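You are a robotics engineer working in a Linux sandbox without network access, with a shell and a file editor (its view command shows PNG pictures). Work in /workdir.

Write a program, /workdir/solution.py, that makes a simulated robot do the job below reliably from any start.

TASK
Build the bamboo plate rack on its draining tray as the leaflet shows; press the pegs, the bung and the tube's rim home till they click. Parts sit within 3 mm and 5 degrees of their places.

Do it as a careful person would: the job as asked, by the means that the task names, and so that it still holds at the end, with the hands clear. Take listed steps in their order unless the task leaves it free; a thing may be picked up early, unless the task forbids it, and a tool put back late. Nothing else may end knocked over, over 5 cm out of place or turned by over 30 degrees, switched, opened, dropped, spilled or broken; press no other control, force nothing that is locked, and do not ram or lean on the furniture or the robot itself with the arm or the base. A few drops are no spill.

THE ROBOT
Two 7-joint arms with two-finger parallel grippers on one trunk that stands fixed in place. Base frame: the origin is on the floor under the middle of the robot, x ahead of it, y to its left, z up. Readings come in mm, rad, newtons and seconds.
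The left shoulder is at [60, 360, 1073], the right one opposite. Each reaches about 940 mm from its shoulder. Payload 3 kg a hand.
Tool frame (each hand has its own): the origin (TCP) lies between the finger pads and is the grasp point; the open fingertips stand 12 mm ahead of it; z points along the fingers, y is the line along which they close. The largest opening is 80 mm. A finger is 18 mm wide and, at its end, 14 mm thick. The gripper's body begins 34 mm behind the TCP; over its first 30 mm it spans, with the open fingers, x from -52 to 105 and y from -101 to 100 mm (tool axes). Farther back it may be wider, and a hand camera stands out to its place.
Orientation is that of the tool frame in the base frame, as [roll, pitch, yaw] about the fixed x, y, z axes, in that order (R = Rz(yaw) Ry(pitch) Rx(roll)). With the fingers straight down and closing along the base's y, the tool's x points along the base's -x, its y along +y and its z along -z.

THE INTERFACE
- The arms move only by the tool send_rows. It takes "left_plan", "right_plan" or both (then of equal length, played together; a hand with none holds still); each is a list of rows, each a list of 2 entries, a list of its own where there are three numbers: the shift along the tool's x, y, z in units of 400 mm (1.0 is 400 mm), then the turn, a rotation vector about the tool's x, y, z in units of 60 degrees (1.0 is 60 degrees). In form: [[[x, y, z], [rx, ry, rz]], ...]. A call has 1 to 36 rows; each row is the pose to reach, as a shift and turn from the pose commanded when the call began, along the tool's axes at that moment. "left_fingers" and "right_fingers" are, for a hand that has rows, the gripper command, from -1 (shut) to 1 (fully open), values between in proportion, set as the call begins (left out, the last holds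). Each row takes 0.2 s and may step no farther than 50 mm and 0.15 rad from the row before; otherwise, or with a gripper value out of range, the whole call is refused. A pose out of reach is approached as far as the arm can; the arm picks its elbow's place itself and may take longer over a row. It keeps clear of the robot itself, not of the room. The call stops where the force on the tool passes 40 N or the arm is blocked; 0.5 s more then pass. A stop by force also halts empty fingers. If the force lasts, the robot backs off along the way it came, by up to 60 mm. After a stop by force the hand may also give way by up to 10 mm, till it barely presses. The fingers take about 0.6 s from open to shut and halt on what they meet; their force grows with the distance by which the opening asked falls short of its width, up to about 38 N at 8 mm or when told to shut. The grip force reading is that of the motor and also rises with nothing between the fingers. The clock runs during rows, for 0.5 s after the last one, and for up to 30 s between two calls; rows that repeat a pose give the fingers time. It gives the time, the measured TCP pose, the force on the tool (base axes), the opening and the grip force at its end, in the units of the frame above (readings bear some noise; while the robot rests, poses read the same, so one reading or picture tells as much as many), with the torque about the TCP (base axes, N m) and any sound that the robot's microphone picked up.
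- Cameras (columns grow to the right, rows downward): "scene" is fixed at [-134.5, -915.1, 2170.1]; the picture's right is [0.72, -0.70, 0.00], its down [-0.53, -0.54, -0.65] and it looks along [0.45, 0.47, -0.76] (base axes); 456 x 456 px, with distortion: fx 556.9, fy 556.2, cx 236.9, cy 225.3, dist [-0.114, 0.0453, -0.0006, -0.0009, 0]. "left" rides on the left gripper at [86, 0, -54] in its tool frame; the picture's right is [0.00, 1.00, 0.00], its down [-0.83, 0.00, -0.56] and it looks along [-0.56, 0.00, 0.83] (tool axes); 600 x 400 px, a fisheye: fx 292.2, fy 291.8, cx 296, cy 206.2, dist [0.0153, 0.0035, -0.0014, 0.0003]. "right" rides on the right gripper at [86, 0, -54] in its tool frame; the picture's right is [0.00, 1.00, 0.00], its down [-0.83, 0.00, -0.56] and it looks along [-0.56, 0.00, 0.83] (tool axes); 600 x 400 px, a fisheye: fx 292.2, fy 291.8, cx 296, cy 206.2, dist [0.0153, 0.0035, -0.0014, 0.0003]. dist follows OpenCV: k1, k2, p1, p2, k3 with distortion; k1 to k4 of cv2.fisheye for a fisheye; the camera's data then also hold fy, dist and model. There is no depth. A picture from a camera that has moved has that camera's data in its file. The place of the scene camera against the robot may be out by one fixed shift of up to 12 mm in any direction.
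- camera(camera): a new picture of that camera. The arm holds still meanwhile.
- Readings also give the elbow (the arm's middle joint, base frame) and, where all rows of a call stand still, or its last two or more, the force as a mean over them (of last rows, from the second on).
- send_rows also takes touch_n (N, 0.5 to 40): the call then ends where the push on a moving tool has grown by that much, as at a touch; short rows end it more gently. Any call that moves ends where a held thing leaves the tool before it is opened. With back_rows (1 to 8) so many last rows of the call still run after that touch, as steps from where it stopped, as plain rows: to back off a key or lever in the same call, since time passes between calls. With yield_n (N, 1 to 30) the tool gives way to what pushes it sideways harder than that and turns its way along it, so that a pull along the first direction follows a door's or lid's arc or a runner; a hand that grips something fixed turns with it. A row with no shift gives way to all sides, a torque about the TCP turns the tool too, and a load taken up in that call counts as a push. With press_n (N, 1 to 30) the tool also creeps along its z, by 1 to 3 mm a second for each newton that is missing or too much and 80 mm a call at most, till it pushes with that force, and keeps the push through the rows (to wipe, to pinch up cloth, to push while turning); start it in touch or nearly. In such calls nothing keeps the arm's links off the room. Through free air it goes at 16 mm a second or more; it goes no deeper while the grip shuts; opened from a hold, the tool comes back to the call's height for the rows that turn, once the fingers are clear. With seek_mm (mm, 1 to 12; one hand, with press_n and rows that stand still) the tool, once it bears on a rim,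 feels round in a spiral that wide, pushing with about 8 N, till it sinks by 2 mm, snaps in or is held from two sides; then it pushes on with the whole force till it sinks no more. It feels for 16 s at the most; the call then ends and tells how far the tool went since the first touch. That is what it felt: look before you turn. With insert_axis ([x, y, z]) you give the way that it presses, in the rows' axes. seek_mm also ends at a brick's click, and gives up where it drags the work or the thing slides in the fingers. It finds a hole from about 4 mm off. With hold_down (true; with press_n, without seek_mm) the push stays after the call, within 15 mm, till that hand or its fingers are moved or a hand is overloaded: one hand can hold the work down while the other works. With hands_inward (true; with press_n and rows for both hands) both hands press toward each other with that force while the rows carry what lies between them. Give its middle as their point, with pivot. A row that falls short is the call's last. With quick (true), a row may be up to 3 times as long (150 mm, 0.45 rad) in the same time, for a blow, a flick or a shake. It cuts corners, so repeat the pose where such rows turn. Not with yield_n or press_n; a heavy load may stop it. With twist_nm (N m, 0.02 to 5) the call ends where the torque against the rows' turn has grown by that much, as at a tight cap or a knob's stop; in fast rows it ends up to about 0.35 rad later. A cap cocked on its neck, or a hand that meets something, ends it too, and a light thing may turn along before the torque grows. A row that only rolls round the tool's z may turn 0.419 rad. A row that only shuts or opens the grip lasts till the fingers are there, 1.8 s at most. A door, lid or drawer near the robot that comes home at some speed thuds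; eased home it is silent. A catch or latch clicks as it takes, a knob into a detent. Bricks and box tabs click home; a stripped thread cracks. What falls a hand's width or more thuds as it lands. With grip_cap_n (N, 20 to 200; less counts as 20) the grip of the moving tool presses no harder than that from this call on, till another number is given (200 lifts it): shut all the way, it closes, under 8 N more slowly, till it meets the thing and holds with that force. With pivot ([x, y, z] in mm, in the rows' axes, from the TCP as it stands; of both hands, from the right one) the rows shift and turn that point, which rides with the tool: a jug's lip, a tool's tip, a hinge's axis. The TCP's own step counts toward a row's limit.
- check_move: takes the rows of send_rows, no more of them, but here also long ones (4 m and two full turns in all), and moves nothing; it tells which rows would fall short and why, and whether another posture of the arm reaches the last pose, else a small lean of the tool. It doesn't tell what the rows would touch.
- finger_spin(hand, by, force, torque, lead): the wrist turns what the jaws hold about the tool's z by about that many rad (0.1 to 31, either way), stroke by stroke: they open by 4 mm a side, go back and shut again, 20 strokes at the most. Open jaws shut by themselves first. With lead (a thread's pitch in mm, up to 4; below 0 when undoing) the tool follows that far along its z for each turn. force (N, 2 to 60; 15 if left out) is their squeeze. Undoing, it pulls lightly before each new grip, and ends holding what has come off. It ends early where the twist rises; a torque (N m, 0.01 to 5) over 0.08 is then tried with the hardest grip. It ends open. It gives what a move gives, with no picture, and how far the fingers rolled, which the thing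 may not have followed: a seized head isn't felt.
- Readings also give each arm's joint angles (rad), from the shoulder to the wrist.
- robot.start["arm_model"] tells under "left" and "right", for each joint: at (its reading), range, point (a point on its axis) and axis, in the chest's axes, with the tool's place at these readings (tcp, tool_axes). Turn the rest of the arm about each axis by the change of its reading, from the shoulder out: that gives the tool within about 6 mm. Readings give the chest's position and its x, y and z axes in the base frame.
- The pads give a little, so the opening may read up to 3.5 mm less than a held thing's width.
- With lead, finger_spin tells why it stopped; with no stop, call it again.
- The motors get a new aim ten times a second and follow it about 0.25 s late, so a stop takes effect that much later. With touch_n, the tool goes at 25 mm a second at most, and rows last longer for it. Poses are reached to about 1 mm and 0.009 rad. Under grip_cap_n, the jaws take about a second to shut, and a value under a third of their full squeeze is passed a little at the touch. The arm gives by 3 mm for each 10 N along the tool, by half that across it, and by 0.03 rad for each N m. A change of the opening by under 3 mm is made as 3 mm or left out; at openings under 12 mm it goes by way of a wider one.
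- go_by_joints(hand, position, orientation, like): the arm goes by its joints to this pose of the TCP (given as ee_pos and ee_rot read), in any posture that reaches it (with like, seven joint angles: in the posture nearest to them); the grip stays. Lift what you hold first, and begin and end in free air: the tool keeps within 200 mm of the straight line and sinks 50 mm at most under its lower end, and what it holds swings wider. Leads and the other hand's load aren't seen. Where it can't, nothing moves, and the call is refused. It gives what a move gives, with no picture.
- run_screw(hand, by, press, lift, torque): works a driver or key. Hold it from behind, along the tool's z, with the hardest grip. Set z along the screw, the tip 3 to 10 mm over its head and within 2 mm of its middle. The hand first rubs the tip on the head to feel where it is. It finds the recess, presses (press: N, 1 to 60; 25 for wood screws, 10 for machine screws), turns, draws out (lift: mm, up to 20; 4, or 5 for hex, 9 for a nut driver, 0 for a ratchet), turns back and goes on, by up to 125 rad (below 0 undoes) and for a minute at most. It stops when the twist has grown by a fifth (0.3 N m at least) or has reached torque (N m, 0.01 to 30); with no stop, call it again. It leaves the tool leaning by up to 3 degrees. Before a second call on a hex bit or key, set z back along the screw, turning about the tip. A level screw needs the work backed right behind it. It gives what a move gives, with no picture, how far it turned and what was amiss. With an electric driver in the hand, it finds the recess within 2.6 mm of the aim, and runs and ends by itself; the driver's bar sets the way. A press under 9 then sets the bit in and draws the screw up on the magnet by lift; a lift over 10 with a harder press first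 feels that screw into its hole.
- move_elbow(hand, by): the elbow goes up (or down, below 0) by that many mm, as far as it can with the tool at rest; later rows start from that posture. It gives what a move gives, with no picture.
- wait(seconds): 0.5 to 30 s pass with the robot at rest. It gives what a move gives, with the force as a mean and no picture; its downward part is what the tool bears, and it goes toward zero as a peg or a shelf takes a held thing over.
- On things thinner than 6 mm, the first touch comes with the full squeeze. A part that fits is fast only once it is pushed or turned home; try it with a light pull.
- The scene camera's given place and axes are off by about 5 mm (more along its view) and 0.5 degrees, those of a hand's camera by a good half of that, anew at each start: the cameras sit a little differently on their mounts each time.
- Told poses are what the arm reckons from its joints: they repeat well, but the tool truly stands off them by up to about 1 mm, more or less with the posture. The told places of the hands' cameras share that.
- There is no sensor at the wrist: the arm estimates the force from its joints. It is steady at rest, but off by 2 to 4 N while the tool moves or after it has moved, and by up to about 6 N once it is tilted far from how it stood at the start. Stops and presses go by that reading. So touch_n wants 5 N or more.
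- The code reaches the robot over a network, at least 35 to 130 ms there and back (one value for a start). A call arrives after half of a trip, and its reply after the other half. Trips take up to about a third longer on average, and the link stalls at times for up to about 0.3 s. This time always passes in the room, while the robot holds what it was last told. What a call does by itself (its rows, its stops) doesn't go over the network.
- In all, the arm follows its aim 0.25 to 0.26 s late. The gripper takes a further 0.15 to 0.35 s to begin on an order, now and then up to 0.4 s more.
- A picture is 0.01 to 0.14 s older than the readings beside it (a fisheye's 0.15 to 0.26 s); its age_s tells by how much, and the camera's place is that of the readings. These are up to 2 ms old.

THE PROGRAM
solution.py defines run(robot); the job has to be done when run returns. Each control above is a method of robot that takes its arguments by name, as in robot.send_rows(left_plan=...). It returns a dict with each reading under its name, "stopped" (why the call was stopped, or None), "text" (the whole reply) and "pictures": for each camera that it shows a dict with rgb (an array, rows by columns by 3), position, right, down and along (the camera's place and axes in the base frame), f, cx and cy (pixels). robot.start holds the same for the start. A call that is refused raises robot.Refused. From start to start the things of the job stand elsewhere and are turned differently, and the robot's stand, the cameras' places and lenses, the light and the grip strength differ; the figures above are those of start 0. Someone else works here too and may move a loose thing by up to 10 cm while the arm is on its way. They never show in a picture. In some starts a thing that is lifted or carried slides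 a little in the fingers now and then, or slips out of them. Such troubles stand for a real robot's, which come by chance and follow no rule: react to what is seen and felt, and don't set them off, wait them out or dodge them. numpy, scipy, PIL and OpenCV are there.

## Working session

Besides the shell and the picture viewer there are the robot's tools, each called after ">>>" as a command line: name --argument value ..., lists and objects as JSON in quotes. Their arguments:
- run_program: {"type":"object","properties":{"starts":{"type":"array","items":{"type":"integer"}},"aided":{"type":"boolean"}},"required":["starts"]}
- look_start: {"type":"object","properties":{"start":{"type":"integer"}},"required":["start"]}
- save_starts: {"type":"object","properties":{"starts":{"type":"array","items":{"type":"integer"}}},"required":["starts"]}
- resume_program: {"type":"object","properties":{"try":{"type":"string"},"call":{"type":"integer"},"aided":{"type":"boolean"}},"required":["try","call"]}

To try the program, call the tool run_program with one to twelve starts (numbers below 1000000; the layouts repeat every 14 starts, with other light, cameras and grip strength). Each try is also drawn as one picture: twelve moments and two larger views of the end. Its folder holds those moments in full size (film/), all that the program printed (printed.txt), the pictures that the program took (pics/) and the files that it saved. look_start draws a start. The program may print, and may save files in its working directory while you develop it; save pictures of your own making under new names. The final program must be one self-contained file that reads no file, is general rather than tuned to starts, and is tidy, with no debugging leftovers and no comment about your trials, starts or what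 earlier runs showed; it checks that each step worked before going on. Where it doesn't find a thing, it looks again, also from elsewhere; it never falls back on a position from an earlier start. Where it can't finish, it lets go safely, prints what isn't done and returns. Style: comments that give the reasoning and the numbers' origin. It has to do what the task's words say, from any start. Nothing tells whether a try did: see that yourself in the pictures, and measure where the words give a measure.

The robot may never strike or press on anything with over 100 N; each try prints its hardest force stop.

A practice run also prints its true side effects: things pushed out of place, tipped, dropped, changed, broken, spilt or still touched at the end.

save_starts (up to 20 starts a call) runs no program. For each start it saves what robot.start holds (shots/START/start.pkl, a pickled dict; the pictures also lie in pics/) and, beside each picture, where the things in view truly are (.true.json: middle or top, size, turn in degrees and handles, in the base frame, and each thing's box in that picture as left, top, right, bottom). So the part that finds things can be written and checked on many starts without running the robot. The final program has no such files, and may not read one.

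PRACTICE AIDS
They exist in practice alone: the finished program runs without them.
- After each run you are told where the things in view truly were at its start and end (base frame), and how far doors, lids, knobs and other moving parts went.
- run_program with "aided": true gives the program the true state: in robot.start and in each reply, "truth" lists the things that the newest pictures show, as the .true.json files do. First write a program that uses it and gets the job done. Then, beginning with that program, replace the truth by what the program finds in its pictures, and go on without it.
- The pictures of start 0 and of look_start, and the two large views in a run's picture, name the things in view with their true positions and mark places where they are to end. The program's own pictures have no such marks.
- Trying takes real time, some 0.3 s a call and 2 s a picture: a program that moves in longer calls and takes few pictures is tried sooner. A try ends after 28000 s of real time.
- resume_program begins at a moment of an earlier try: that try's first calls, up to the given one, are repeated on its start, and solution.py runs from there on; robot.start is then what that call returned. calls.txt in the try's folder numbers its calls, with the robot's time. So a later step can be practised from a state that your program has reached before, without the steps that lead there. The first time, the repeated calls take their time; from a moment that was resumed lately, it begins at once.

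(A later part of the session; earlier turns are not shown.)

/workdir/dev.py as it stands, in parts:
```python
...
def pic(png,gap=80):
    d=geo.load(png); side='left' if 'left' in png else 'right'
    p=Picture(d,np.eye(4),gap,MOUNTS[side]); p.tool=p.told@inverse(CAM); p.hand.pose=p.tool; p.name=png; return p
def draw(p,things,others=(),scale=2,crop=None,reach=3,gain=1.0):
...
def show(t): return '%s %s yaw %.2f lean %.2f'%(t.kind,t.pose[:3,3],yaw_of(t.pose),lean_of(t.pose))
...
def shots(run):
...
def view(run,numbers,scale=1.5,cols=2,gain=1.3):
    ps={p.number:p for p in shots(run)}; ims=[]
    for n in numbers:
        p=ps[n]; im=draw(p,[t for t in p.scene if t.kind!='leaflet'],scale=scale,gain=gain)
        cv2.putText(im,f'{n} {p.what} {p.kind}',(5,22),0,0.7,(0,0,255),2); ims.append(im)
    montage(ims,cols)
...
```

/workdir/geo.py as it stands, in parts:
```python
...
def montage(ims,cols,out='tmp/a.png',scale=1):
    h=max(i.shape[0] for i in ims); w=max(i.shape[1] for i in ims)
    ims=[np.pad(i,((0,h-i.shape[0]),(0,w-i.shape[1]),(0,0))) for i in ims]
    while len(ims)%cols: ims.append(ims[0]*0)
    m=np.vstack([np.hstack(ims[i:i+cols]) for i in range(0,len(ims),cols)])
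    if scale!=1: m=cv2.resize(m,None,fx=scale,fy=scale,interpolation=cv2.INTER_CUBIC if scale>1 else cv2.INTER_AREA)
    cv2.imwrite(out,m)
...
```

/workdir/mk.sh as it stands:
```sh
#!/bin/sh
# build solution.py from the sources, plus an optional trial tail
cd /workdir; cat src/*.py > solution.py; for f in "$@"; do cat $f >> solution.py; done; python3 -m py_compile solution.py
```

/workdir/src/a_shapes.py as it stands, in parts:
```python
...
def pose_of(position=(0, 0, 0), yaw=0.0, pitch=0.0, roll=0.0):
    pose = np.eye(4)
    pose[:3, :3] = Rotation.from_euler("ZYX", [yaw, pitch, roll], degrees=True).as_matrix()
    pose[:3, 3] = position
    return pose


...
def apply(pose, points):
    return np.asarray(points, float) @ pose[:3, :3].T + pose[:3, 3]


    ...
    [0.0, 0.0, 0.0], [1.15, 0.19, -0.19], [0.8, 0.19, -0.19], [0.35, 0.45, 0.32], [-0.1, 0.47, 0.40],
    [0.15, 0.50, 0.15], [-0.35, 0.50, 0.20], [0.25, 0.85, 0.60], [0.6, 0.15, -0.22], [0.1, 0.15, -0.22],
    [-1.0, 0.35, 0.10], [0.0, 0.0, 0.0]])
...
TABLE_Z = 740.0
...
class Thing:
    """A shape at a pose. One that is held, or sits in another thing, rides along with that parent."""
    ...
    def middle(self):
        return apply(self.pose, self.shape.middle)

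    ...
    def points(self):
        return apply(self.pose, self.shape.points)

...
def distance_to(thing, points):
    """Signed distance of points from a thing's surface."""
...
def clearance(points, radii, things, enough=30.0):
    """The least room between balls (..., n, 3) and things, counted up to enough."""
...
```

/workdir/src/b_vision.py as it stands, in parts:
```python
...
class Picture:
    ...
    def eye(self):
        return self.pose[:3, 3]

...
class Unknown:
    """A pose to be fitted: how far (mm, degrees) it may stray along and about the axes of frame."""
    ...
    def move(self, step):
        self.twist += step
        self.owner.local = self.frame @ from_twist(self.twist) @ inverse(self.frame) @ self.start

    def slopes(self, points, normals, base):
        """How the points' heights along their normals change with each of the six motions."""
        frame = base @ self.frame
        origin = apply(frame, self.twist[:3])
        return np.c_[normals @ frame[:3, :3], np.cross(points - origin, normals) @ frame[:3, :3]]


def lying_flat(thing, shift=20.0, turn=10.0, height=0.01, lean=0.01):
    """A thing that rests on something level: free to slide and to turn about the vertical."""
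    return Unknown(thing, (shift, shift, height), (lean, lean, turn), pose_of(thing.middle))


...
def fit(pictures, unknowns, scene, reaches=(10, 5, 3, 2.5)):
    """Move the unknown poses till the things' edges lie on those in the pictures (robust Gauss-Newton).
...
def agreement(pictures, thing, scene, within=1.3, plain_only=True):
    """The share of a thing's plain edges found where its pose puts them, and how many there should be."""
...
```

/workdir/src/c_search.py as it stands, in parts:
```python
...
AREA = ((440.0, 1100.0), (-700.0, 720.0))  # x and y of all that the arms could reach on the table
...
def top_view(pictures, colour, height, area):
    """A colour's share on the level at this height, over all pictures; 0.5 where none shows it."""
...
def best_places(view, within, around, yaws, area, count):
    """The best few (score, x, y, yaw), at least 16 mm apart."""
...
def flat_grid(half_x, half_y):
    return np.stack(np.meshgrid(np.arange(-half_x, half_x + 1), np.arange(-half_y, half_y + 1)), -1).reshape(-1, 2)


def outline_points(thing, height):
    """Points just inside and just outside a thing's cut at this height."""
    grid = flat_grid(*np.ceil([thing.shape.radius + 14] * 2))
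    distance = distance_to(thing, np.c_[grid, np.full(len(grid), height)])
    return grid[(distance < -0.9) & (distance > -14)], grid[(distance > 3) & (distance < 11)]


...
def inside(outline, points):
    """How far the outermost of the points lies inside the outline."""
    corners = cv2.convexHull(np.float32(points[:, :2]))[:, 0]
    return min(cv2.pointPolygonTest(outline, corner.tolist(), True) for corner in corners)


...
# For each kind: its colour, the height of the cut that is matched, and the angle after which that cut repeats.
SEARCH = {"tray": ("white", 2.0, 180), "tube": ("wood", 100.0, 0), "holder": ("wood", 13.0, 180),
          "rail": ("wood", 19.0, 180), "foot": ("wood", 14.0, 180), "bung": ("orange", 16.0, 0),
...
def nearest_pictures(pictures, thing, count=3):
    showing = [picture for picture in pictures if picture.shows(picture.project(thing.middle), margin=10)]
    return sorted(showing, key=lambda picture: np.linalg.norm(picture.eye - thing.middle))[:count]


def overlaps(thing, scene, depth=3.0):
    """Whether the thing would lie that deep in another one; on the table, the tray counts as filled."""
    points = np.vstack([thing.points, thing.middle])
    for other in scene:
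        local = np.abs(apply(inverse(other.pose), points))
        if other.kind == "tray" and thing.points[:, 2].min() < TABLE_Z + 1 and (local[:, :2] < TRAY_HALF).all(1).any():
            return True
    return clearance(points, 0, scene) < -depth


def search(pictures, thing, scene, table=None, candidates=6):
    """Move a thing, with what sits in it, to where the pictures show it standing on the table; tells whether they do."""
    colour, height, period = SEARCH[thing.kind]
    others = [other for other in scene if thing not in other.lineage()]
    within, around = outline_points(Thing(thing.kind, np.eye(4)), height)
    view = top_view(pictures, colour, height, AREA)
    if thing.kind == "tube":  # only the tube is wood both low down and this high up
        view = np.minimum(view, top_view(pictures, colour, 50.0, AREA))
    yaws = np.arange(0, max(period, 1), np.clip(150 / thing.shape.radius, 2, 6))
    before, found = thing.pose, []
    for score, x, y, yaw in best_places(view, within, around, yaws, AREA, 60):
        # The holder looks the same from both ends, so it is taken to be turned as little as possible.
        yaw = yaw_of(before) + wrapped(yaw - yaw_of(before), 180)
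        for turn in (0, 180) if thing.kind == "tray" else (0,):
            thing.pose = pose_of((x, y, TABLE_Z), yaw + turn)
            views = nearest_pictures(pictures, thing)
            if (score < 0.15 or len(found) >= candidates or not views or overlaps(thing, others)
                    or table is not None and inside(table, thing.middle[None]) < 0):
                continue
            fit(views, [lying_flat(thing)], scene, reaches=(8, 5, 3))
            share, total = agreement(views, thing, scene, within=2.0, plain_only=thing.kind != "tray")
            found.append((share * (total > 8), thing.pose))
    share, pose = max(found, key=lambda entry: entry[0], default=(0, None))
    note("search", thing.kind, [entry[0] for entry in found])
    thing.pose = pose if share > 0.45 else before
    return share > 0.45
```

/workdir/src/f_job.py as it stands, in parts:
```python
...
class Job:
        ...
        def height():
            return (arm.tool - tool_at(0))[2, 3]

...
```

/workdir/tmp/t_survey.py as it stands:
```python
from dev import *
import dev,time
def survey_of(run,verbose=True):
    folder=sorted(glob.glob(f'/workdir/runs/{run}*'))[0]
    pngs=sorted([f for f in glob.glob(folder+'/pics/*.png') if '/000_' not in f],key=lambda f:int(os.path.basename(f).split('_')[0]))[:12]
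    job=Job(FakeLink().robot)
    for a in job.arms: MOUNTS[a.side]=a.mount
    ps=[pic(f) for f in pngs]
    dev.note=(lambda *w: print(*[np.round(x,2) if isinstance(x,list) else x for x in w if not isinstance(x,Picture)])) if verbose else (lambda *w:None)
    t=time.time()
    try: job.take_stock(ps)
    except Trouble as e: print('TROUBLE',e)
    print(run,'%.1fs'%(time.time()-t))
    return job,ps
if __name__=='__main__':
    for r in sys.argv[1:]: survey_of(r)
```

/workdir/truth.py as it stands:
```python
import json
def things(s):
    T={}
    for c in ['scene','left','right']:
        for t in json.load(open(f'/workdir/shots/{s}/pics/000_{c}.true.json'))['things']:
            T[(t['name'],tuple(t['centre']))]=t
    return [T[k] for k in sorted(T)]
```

```bash
cd /workdir && cat > tmp/t2.py <<'E'
sys_argv=None
exec(open('tmp/t_survey.py').read().split("if __name__")[0])
job,ps=survey_of('022_start0',False)
ims=[]
for t in job.scene:
    if t.kind in('rail','tray','sieve'):
        vs=nearest_pictures(ps,t)
        print(show(t),[np.round(agreement([v],t,job.scene,2.0,t.kind!='tray'),2) for v in vs])
        if t.kind!='sieve':
          for v in vs: 
            im=draw(v,[t],job.scene,scale=2,crop=25,gain=1.3); ims.append(im)
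montage(ims,3)
E
./py tmp/t2.py; grep -n "def montage" -A14 geo.py
```

```text
022_start0 18.4s
tray [ 781.37 -100.99  740.01] yaw -108.76 lean 0.01 [array([  0.94, 246.57]), array([  0.97, 176.98]), array([  0.91, 164.44])]
rail [743.73 415.92 740.  ] yaw 11.91 lean 0.00 [array([  0.63, 264.23]), array([  0.78, 163.86]), array([  0.9 , 141.59])]
rail [684.8 321.2 740. ] yaw 14.71 lean 0.00 [array([ 0.96, 96.82]), array([  0.93, 136.27]), array([  0.9 , 188.97])]
sieve [ 922.21 -424.64  740.  ] yaw -0.05 lean 0.00 [array([ 0.78, 33.37]), array([ 0.68, 30.95]), array([ 0.56, 15.53])]
54:def montage(ims,cols,out='tmp/a.png',scale=1):
55-    h=max(i.shape[0] for i in ims); w=max(i.shape[1] for i in ims)
56-    ims=[np.pad(i,((0,h-i.shape[0]),(0,w-i.shape[1]),(0,0))) for i in ims]
57-    while len(ims)%cols: ims.append(ims[0]*0)
58-    m=np.vstack([np.hstack(ims[i:i+cols]) for i in range(0,len(ims),cols)])
59-    if scale!=1: m=cv2.resize(m,None,fx=scale,fy=scale,interpolation=cv2.INTER_CUBIC if scale>1 else cv2.INTER_AREA)
60-    cv2.imwrite(out,m)
61-def sheet(files,cols=4,scale=0.75,out='tmp/a.png'):
62-    ims=[]
63-    for f in files:
64-        im=cv2.imread(f)
65-        if 'scene' not in f: im=im[::-1,::-1].copy()
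66-        cv2.putText(im,f.split('/')[-1][:-4],(5,22),0,0.7,(0,0,255),2); ims.append(im)
67-    montage(ims,cols,out,scale)
```

View /workdir/tmp/a.png

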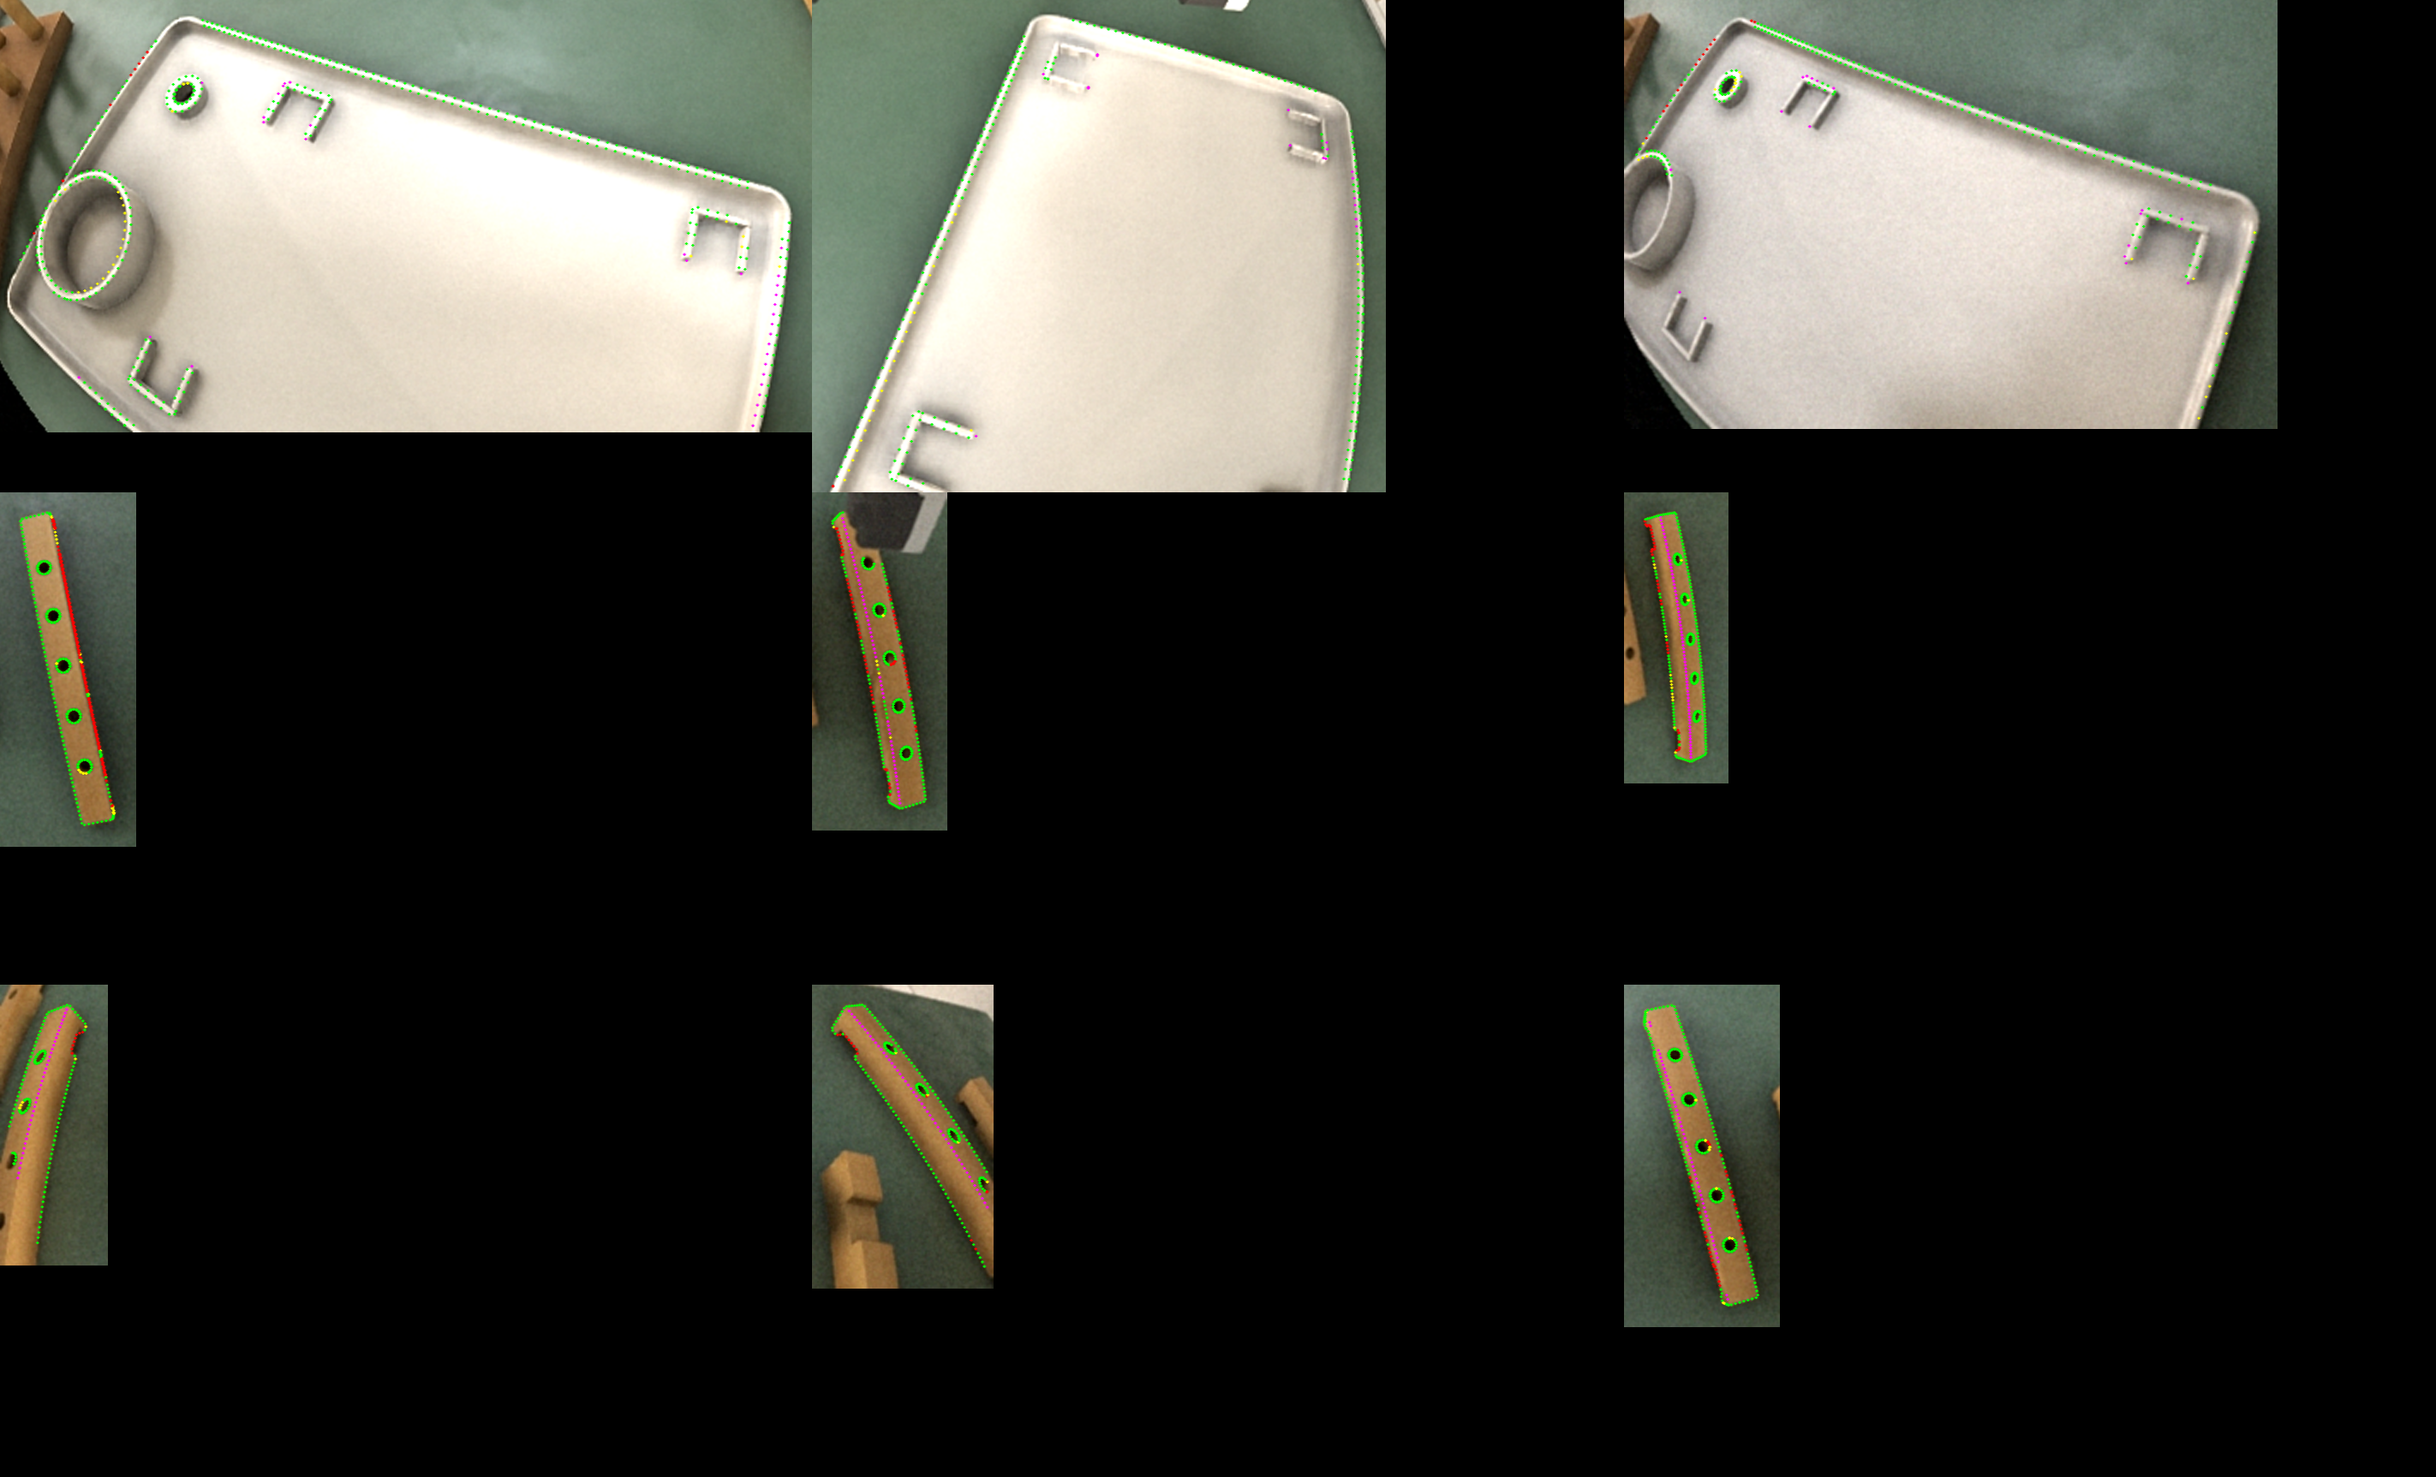

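```bash
cd /workdir && python3 - <<'E'
p='src/c_search.py'; s=open(p).read()
s=s.replace('''            fit(views, [lying_flat(thing)], scene, reaches=(8, 5, 3))
            share, total = agreement(views, thing, scene, within=2.0, plain_only=thing.kind != "tray")
            found.append((share * (total > 8), thing.pose))
''','''            # The cameras may not be calibrated yet, so each picture is given some play for the check.
            play = [Unknown(view.sway, 1.5, 0.4, np.eye(4)) for view in views]
            fit(views, [lying_flat(thing)] + play, scene, reaches=(8, 5, 3))
            share, total = agreement(views, thing, scene, within=1.5, plain_only=thing.kind != "tray")
            found.append((share * (total > 8), thing.pose))
            for unknown in play:
                unknown.undo()
''')
open(p,'w').write(s)
p='src/b_vision.py'; s=open(p).read()
s=s.replace('''    def slopes(self, points''','''    def undo(self):
        self.move(-self.twist)

    def slopes(self, points''')
open(p,'w').write(s)
E
./py tmp/t_survey.py 022_start0 022_start2 022_start4 022_start3 | paste -sd' ' | sed 's/search //g; s/s tray/s\ntray/g'
```

```text
tray [0.7  0.94] tube [0.84 0.21 0.2  0.15 0.15 0.25] holder [0.83 0.18 0.08 0.1  0.05 0.08] rail [0.73 0.93 0.36 0.35 0.13 0.  ] rail [0.73 0.36 0.35 0.13 0.   0.  ] foot [0.96 0.95 0.15 0.08 0.06 0.  ] foot [0.95 0.15 0.06 0.   0.   0.  ] bung [1. 0. 0. 0. 0. 0.] rim [0.77 0.   0.19 0.   0.23] sieve [0.66 0.   0.   0.   0.   0.  ] surveyed all 022_start0 18.7s
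tray [0.94 0.67] tube [0.93 0.21 0.12 0.21 0.   0.13] holder [0.99 0.06 0.21 0.09 0.02 0.  ] rail [0.76 0.92 0.27 0.3  0.   0.09] rail [0.76 0.27 0.3  0.   0.09 0.28] foot [0.86 0.97 0.01 0.06 0.11 0.08] foot [0.86 0.01 0.06 0.11 0.08 0.  ] bung [0.86 0.   0.   0.   0.  ] rim [0.64 0.23 0.3 ] sieve [0.64 0.   0.09 0.   0.  ] surveyed all 022_start2 16.6s
tray [0.66 0.6 ] tube [0.95 0.22 0.18 0.18 0.19 0.  ] holder [0.81 0.37 0.18 0.03 0.11 0.09] rail [0.89 0.89 0.18 0.3  0.3  0.23] rail [0.89 0.18 0.3  0.3  0.23 0.  ] foot [0.87 0.94 0.   0.1  0.   0.01] foot [0.87 0.   0.1  0.   0.01 0.  ] bung [0.96 0.   0.   0.   0.  ] rim [0.7] sieve [0.58 0.09 0.19 0.1  0.   0.05] surveyed all 022_start4 16.1s
tray [0.94 0.65] tube [0.84 0.17 0.17] holder [0.95 0.35 0.19 0.09 0.13 0.06] rail [0.81 0.79 0.39 0.34 0.19 0.26] rail [0.79 0.39 0.34 0.19 0.26 0.  ] foot [0.91 0.87 0.19 0.17 0.   0.04] foot [0.87 0.19 0.17 0.   0.04 0.  ] bung [0.95 0.   0.   0.   0.  ] rim [0.88 0.2  0.  ] sieve [0.66 0.   0.   0.08 0.26 0.  ] surveyed all 022_start3 15.9s
```

```bash
cd /workdir && cat > tmp/t2.py <<'E'
exec(open('tmp/t_survey.py').read().split("if __name__")[0])
job,ps=survey_of('022_start4',False)
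ims=[]
for t in job.scene:
    if t.kind in('tray',):
        vs=nearest_pictures(ps,t,6)
        print(show(t),[np.round(agreement([v],t,job.scene,1.5,t.kind!='tray'),2) for v in vs])
        for v in vs: 
            im=draw(v,[t],job.scene,scale=1,gain=1.0); ims.append(im)
montage(ims,3,scale=0.8)
E
./py tmp/t2.py
```

```text
022_start4 16.4s
tray [774.04 -51.54 740.  ] yaw 0.65 lean 0.00 [array([  0.66, 192.3 ]), array([  0.51, 314.85]), array([  0.67, 153.02]), array([  0.58, 241.3 ]), array([  0.71, 200.61]), array([  0.5, 274. ])]
```

View /workdir/tmp/a.png

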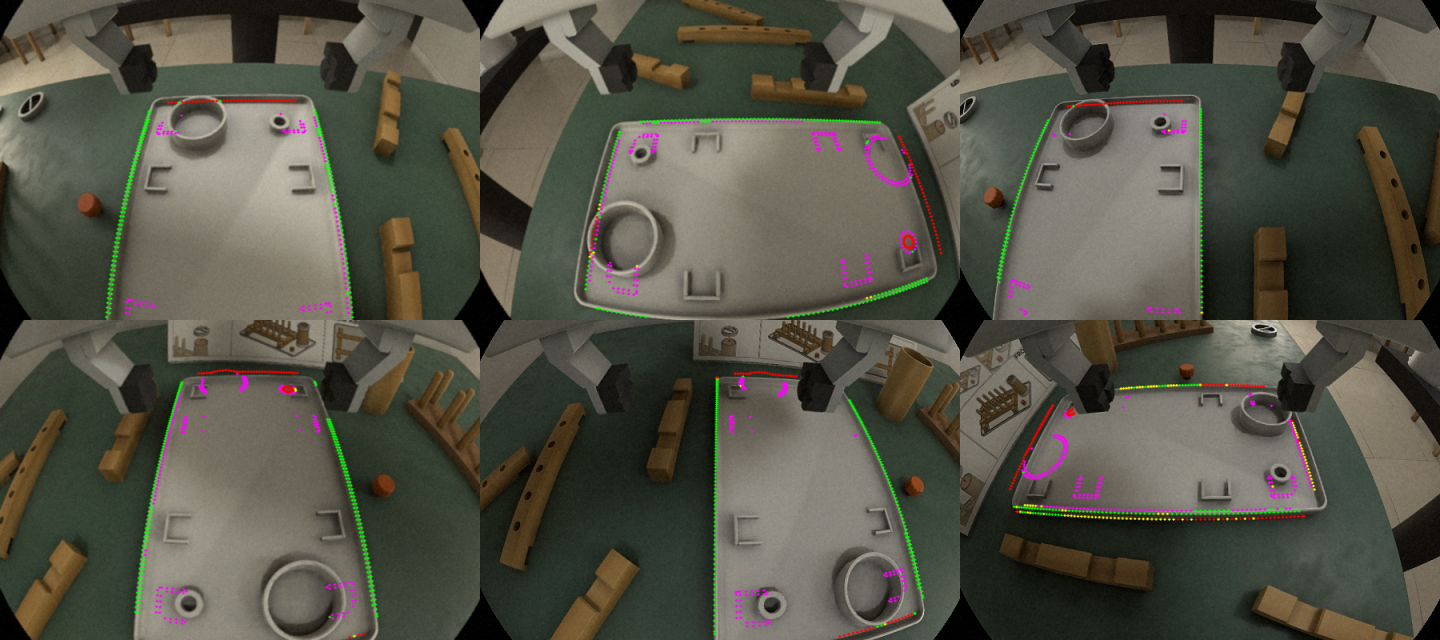

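```bash
cd /workdir && cat > tmp/t2.py <<'E'
exec(open('tmp/t_survey.py').read().split("if __name__")[0])
ims=[]
for run in ('022_start4','022_start0'):
    folder=sorted(glob.glob(f'/workdir/runs/{run}*'))[0]
    pngs=sorted([f for f in glob.glob(folder+'/pics/*.png') if '/000_' not in f],key=lambda f:int(os.path.basename(f).split('_')[0]))[:12]
    ps=[pic(f) for f in pngs]
    for c,h in (('white',2),('grey',2),('grey',8),):
        v=top_view(ps,c,h,AREA); im=cv2.cvtColor((np.clip(v,0,1)*255).astype(np.uint8)[::-1,::-1][:,150:-150].copy(),cv2.COLOR_GRAY2BGR); ims.append(im)
        within,around=outline_points(Thing('tray',np.eye(4)),2.0)
        print(run,c,h,np.round(best_places(v,within,around,np.arange(0,180,2),AREA,2),2).tolist())
montage(ims,3)
E
./py tmp/t2.py; ./py -c "
from truth import *
for s in (4,0): print([t for t in things(s) if 'tray' in str(t)][:1])" | cut -c1-300
```

```text
022_start4 white 2 [[0.68, 772.0, -50.0, 2.0], [0.35, 842.0, -94.0, 90.0]]
022_start4 grey 2 [[0.61, 774.0, -54.0, 0.0], [0.4, 1080.0, -54.0, 86.0]]
022_start4 grey 8 [[0.81, 764.0, -52.0, 0.0], [0.41, 838.0, 4.0, 90.0]]
022_start0 white 2 [[0.79, 780.0, -98.0, 72.0], [0.38, 1098.0, -140.0, 0.0]]
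022_start0 grey 2 [[0.81, 782.0, -98.0, 72.0], [0.45, 1098.0, -142.0, 0.0]]
022_start0 grey 8 [[0.9, 780.0, -100.0, 72.0], [0.4, 716.0, -156.0, 162.0]]
[{'name': 'draining tray', 'centre': [763.0, -51.0, 751.0], 'size': [330.0, 190.0, 23.0], 'yaw': -179.0, 'tilt': 0, 'foot_top_z': [740.0, 763.0], 'box': [402, 157, 533, 304]}]
[{'name': 'draining tray', 'centre': [781.0, -101.0, 751.0], 'size': [330.0, 190.0, 23.0], 'yaw': -109.0, 'tilt': 0, 'foot_top_z': [740.0, 763.0], 'box': [327, 223, 496, 322]}]
```

View /workdir/tmp/a.png

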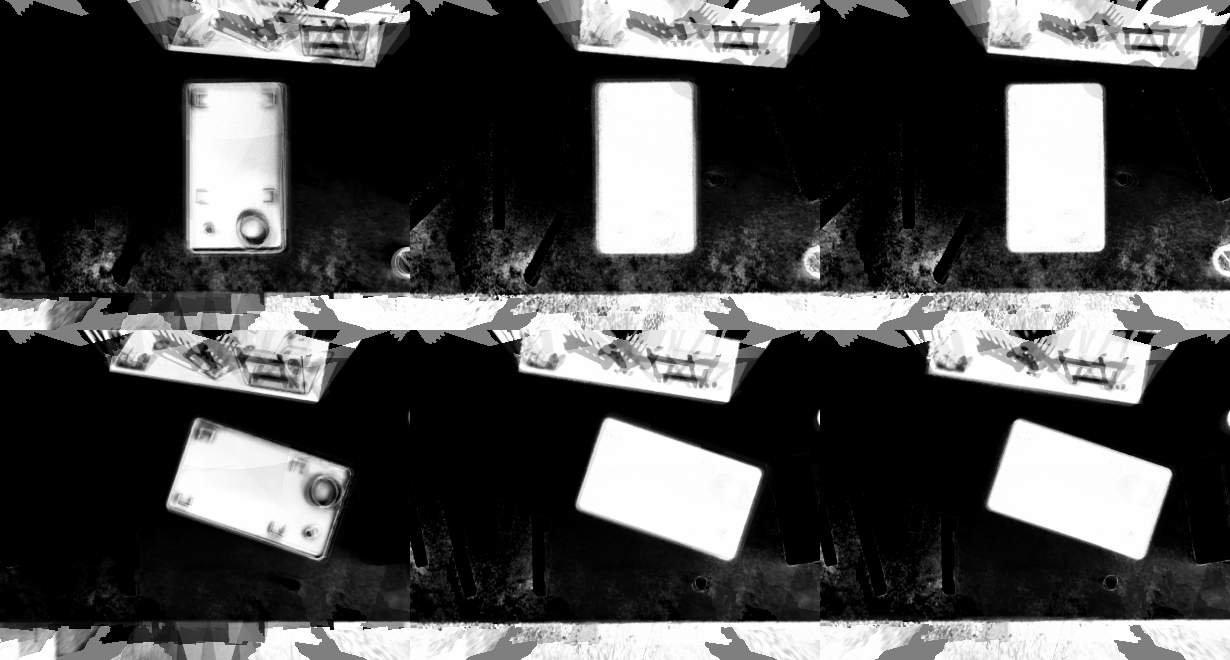

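```bash
cd /workdir && python3 - <<'E'
p='src/c_search.py'; s=open(p).read()
s=s.replace('''def outline_points(thing, height):
    """Points just inside and just outside a thing's cut at this height."""
    grid = flat_grid(*np.ceil([thing.shape.radius + 14] * 2))
    distance = distance_to(thing, np.c_[grid, np.full(len(grid), height)])
''','''def outline_points(thing):
    """Points just inside and just outside a thing's outline as seen from above."""
    grid = flat_grid(*np.ceil([thing.shape.radius + 14] * 2))
    heights = {apply(thing.pose, solid.centre)[2].round(1) for solid in thing.shape.solids}
    distance = np.min([distance_to(thing, np.c_[grid, np.full(len(grid), z)]) for z in heights], axis=0)
''')
s=s.replace('outline_points(Thing(thing.kind, np.eye(4)), height)','outline_points(Thing(thing.kind, np.eye(4)))')
s=s.replace('"tray": ("white", 2.0, 180)','"tray": ("grey", 11.0, 180)')
s=s.replace('reaches=(8, 5, 3))\n            share','reaches=(12, 6, 3))\n            share')
open(p,'w').write(s)
E
./py tmp/t_survey.py 022_start0 022_start2 022_start4 022_start3 | paste -sd' ' | sed 's/search //g; s/s tray/s\ntray/g'
```

```text
tray [0.7  0.94] tube [0.84 0.21 0.16 0.15 0.15 0.24] holder [0.83 0.18 0.07 0.17 0.05 0.08] rail [0.73 0.93 0.36 0.35 0.12 0.  ] rail [0.73 0.36 0.35 0.12 0.   0.  ] foot [0.96 0.95 0.11 0.08 0.06 0.  ] foot [0.95 0.11 0.06 0.   0.   0.  ] bung [1. 0. 0. 0. 0. 0.] rim [0.74 0.   0.18 0.   0.24] sieve [0.68 0.   0.   0.   0.   0.  ] surveyed all 022_start0 18.3s
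tray [0.94 0.67] tube [0.93 0.21 0.12 0.21 0.   0.16] holder [0.99 0.06 0.21 0.07 0.09 0.07] rail [0.76 0.92 0.27 0.31 0.24 0.11] rail [0.76 0.27 0.31 0.24 0.11 0.28] foot [0.86 0.97 0.12 0.04 0.2  0.07] foot [0.86 0.12 0.04 0.2  0.07 0.  ] bung [0.86 0.   0.   0.   0.  ] rim [0.64 0.3  0.29] sieve [0.61 0.   0.   0.   0.  ] surveyed all 022_start2 18.6s
tray [0.77 0.92] tube [0.95 0.19 0.19 0.18 0.21 0.18] holder [0.82 0.37 0.2  0.08 0.1  0.09] rail [0.89 0.9  0.32 0.2  0.24 0.32] rail [0.89 0.32 0.2  0.24 0.32 0.  ] foot [0.89 0.94 0.   0.15 0.14 0.  ] foot [0.89 0.   0.15 0.   0.   0.  ] bung [0.98 0.   0.   0.   0.   0.  ] rim [0.69 0.28] sieve [0.62 0.08 0.92 0.   0.   0.  ] surveyed all 022_start4 18.0s
tray [0.94 0.66] tube [0.83 0.17 0.17] holder [0.95 0.35 0.11 0.17 0.08 0.11] rail [0.81 0.79 0.39 0.34 0.2  0.26] rail [0.79 0.39 0.34 0.2  0.26 0.  ] foot [0.92 0.87 0.37 0.19 0.   0.03] foot [0.87 0.37 0.19 0.   0.03 0.  ] bung [0.95 0.   0.   0.  ] rim [0.88 0.25 0.  ] sieve [0.66 0.   0.   0.42 0.44 0.  ] surveyed all 022_start3 16.7s
```

```bash
cd /workdir && cat > tmp/t2.py <<'E'
exec(open('tmp/t_survey.py').read().split("if __name__")[0])
job,ps=survey_of('022_start4',False)
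t=[t for t in job.scene if t.kind=='sieve'][0]; print(show(t))
ims=[]
from truth import things
tr=[x for x in things(4) if 'sieve' in x['name']]; print(tr)
for pose in (t.pose,pose_of((*tr[0]['centre'][:2],740))):
    t.pose=pose; vs=nearest_pictures(ps,t)
    fit(vs,[lying_flat(t)],job.scene,(6,3))
    print([np.round(agreement([v],t,job.scene,1.5),2) for v in vs])
    for v in vs:
        im=draw(v,[t],job.scene,scale=4,crop=40,gain=1.5)
        if im.shape[0]<500: ims.append(im)
P={p.number:p for p in shots('022_start3')}
p=P[316]; t=[t for t in p.scene if t.kind=='sieve'][0]; ims.append(draw(p,[t],p.scene,scale=2,crop=30,gain=1.3))
montage(ims,4)
E
./py tmp/t2.py
```

```text
022_start4 17.1s
sieve [ 578.08 -398.98  740.  ] yaw -0.02 lean 0.00
[{'name': 'drain sieve', 'centre': [583.0, -537.0, 744.0], 'size': [54.0, 54.0, 9.0], 'yaw': -25.0, 'tilt': 0, 'foot_top_z': [740.0, 749.0], 'box': [159, 130, 198, 169]}]
[array([0., 0.]), array([0., 0.]), array([0., 0.])]
[array([ 0.68, 32.69]), array([0.9 , 6.67]), array([ 0.43, 20.57])]
```

View /workdir/tmp/a.png

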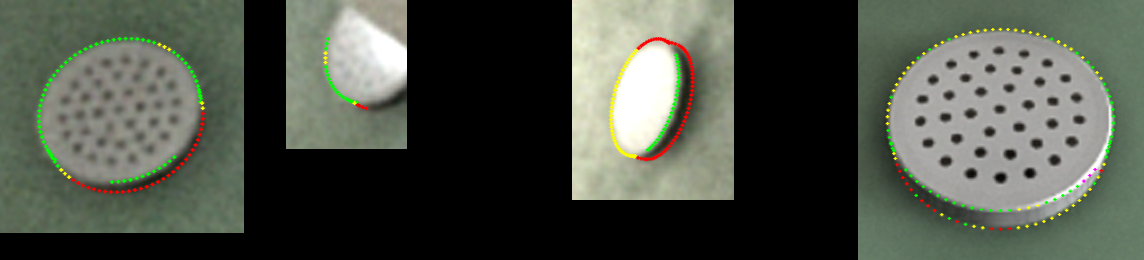

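```bash
cd /workdir && python3 - <<'E'
p='src/c_search.py'; s=open(p).read()
i=s.index('def overlaps'); j=s.index('def search')
s=s[:i]+'''def footprint(thing):
    return cv2.convexHull(np.float32(thing.points[:, :2]))


def overlaps(thing, scene, depth=3.0):
    """Whether a thing on the table would lie that deep in another one; hollow things count as filled."""
    standing = [other for other in scene if other.points[:, 2].min() < TABLE_Z + 1]
    return (clearance(np.vstack([thing.points, thing.middle]), 0, scene) < -depth
            or any(inside(footprint(other), thing.middle[None]) > 0 for other in standing))


'''+s[j:]
open(p,'w').write(s)
p='src/a_shapes.py'; s=open(p).read()
s=s.replace('[0.6, 0.15, -0.22], [0.1, 0.15, -0.22],','[0.6, 0.15, -0.22], [-0.4, 0.08, -0.1],')
open(p,'w').write(s)
E
./py tmp/t_survey.py 022_start0 022_start2 022_start4 022_start3 | grep -E "sieve|rim|TROU"; ./mk.sh tmp/log.py
```

```text
search rim [0.74 0.   0.18 0.   0.24]
search sieve [0.99 0.   0.   0.   0.  ]
search rim [0.64 0.3  0.29]
search sieve [1. 0. 0. 0.]
search rim [0.69 0.28]
search sieve [0.96 0.   0.   0.   0.  ]
search rim [0.88 0.25 0.  ]
search sieve [0.74 0.   0.   0.  ]
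```

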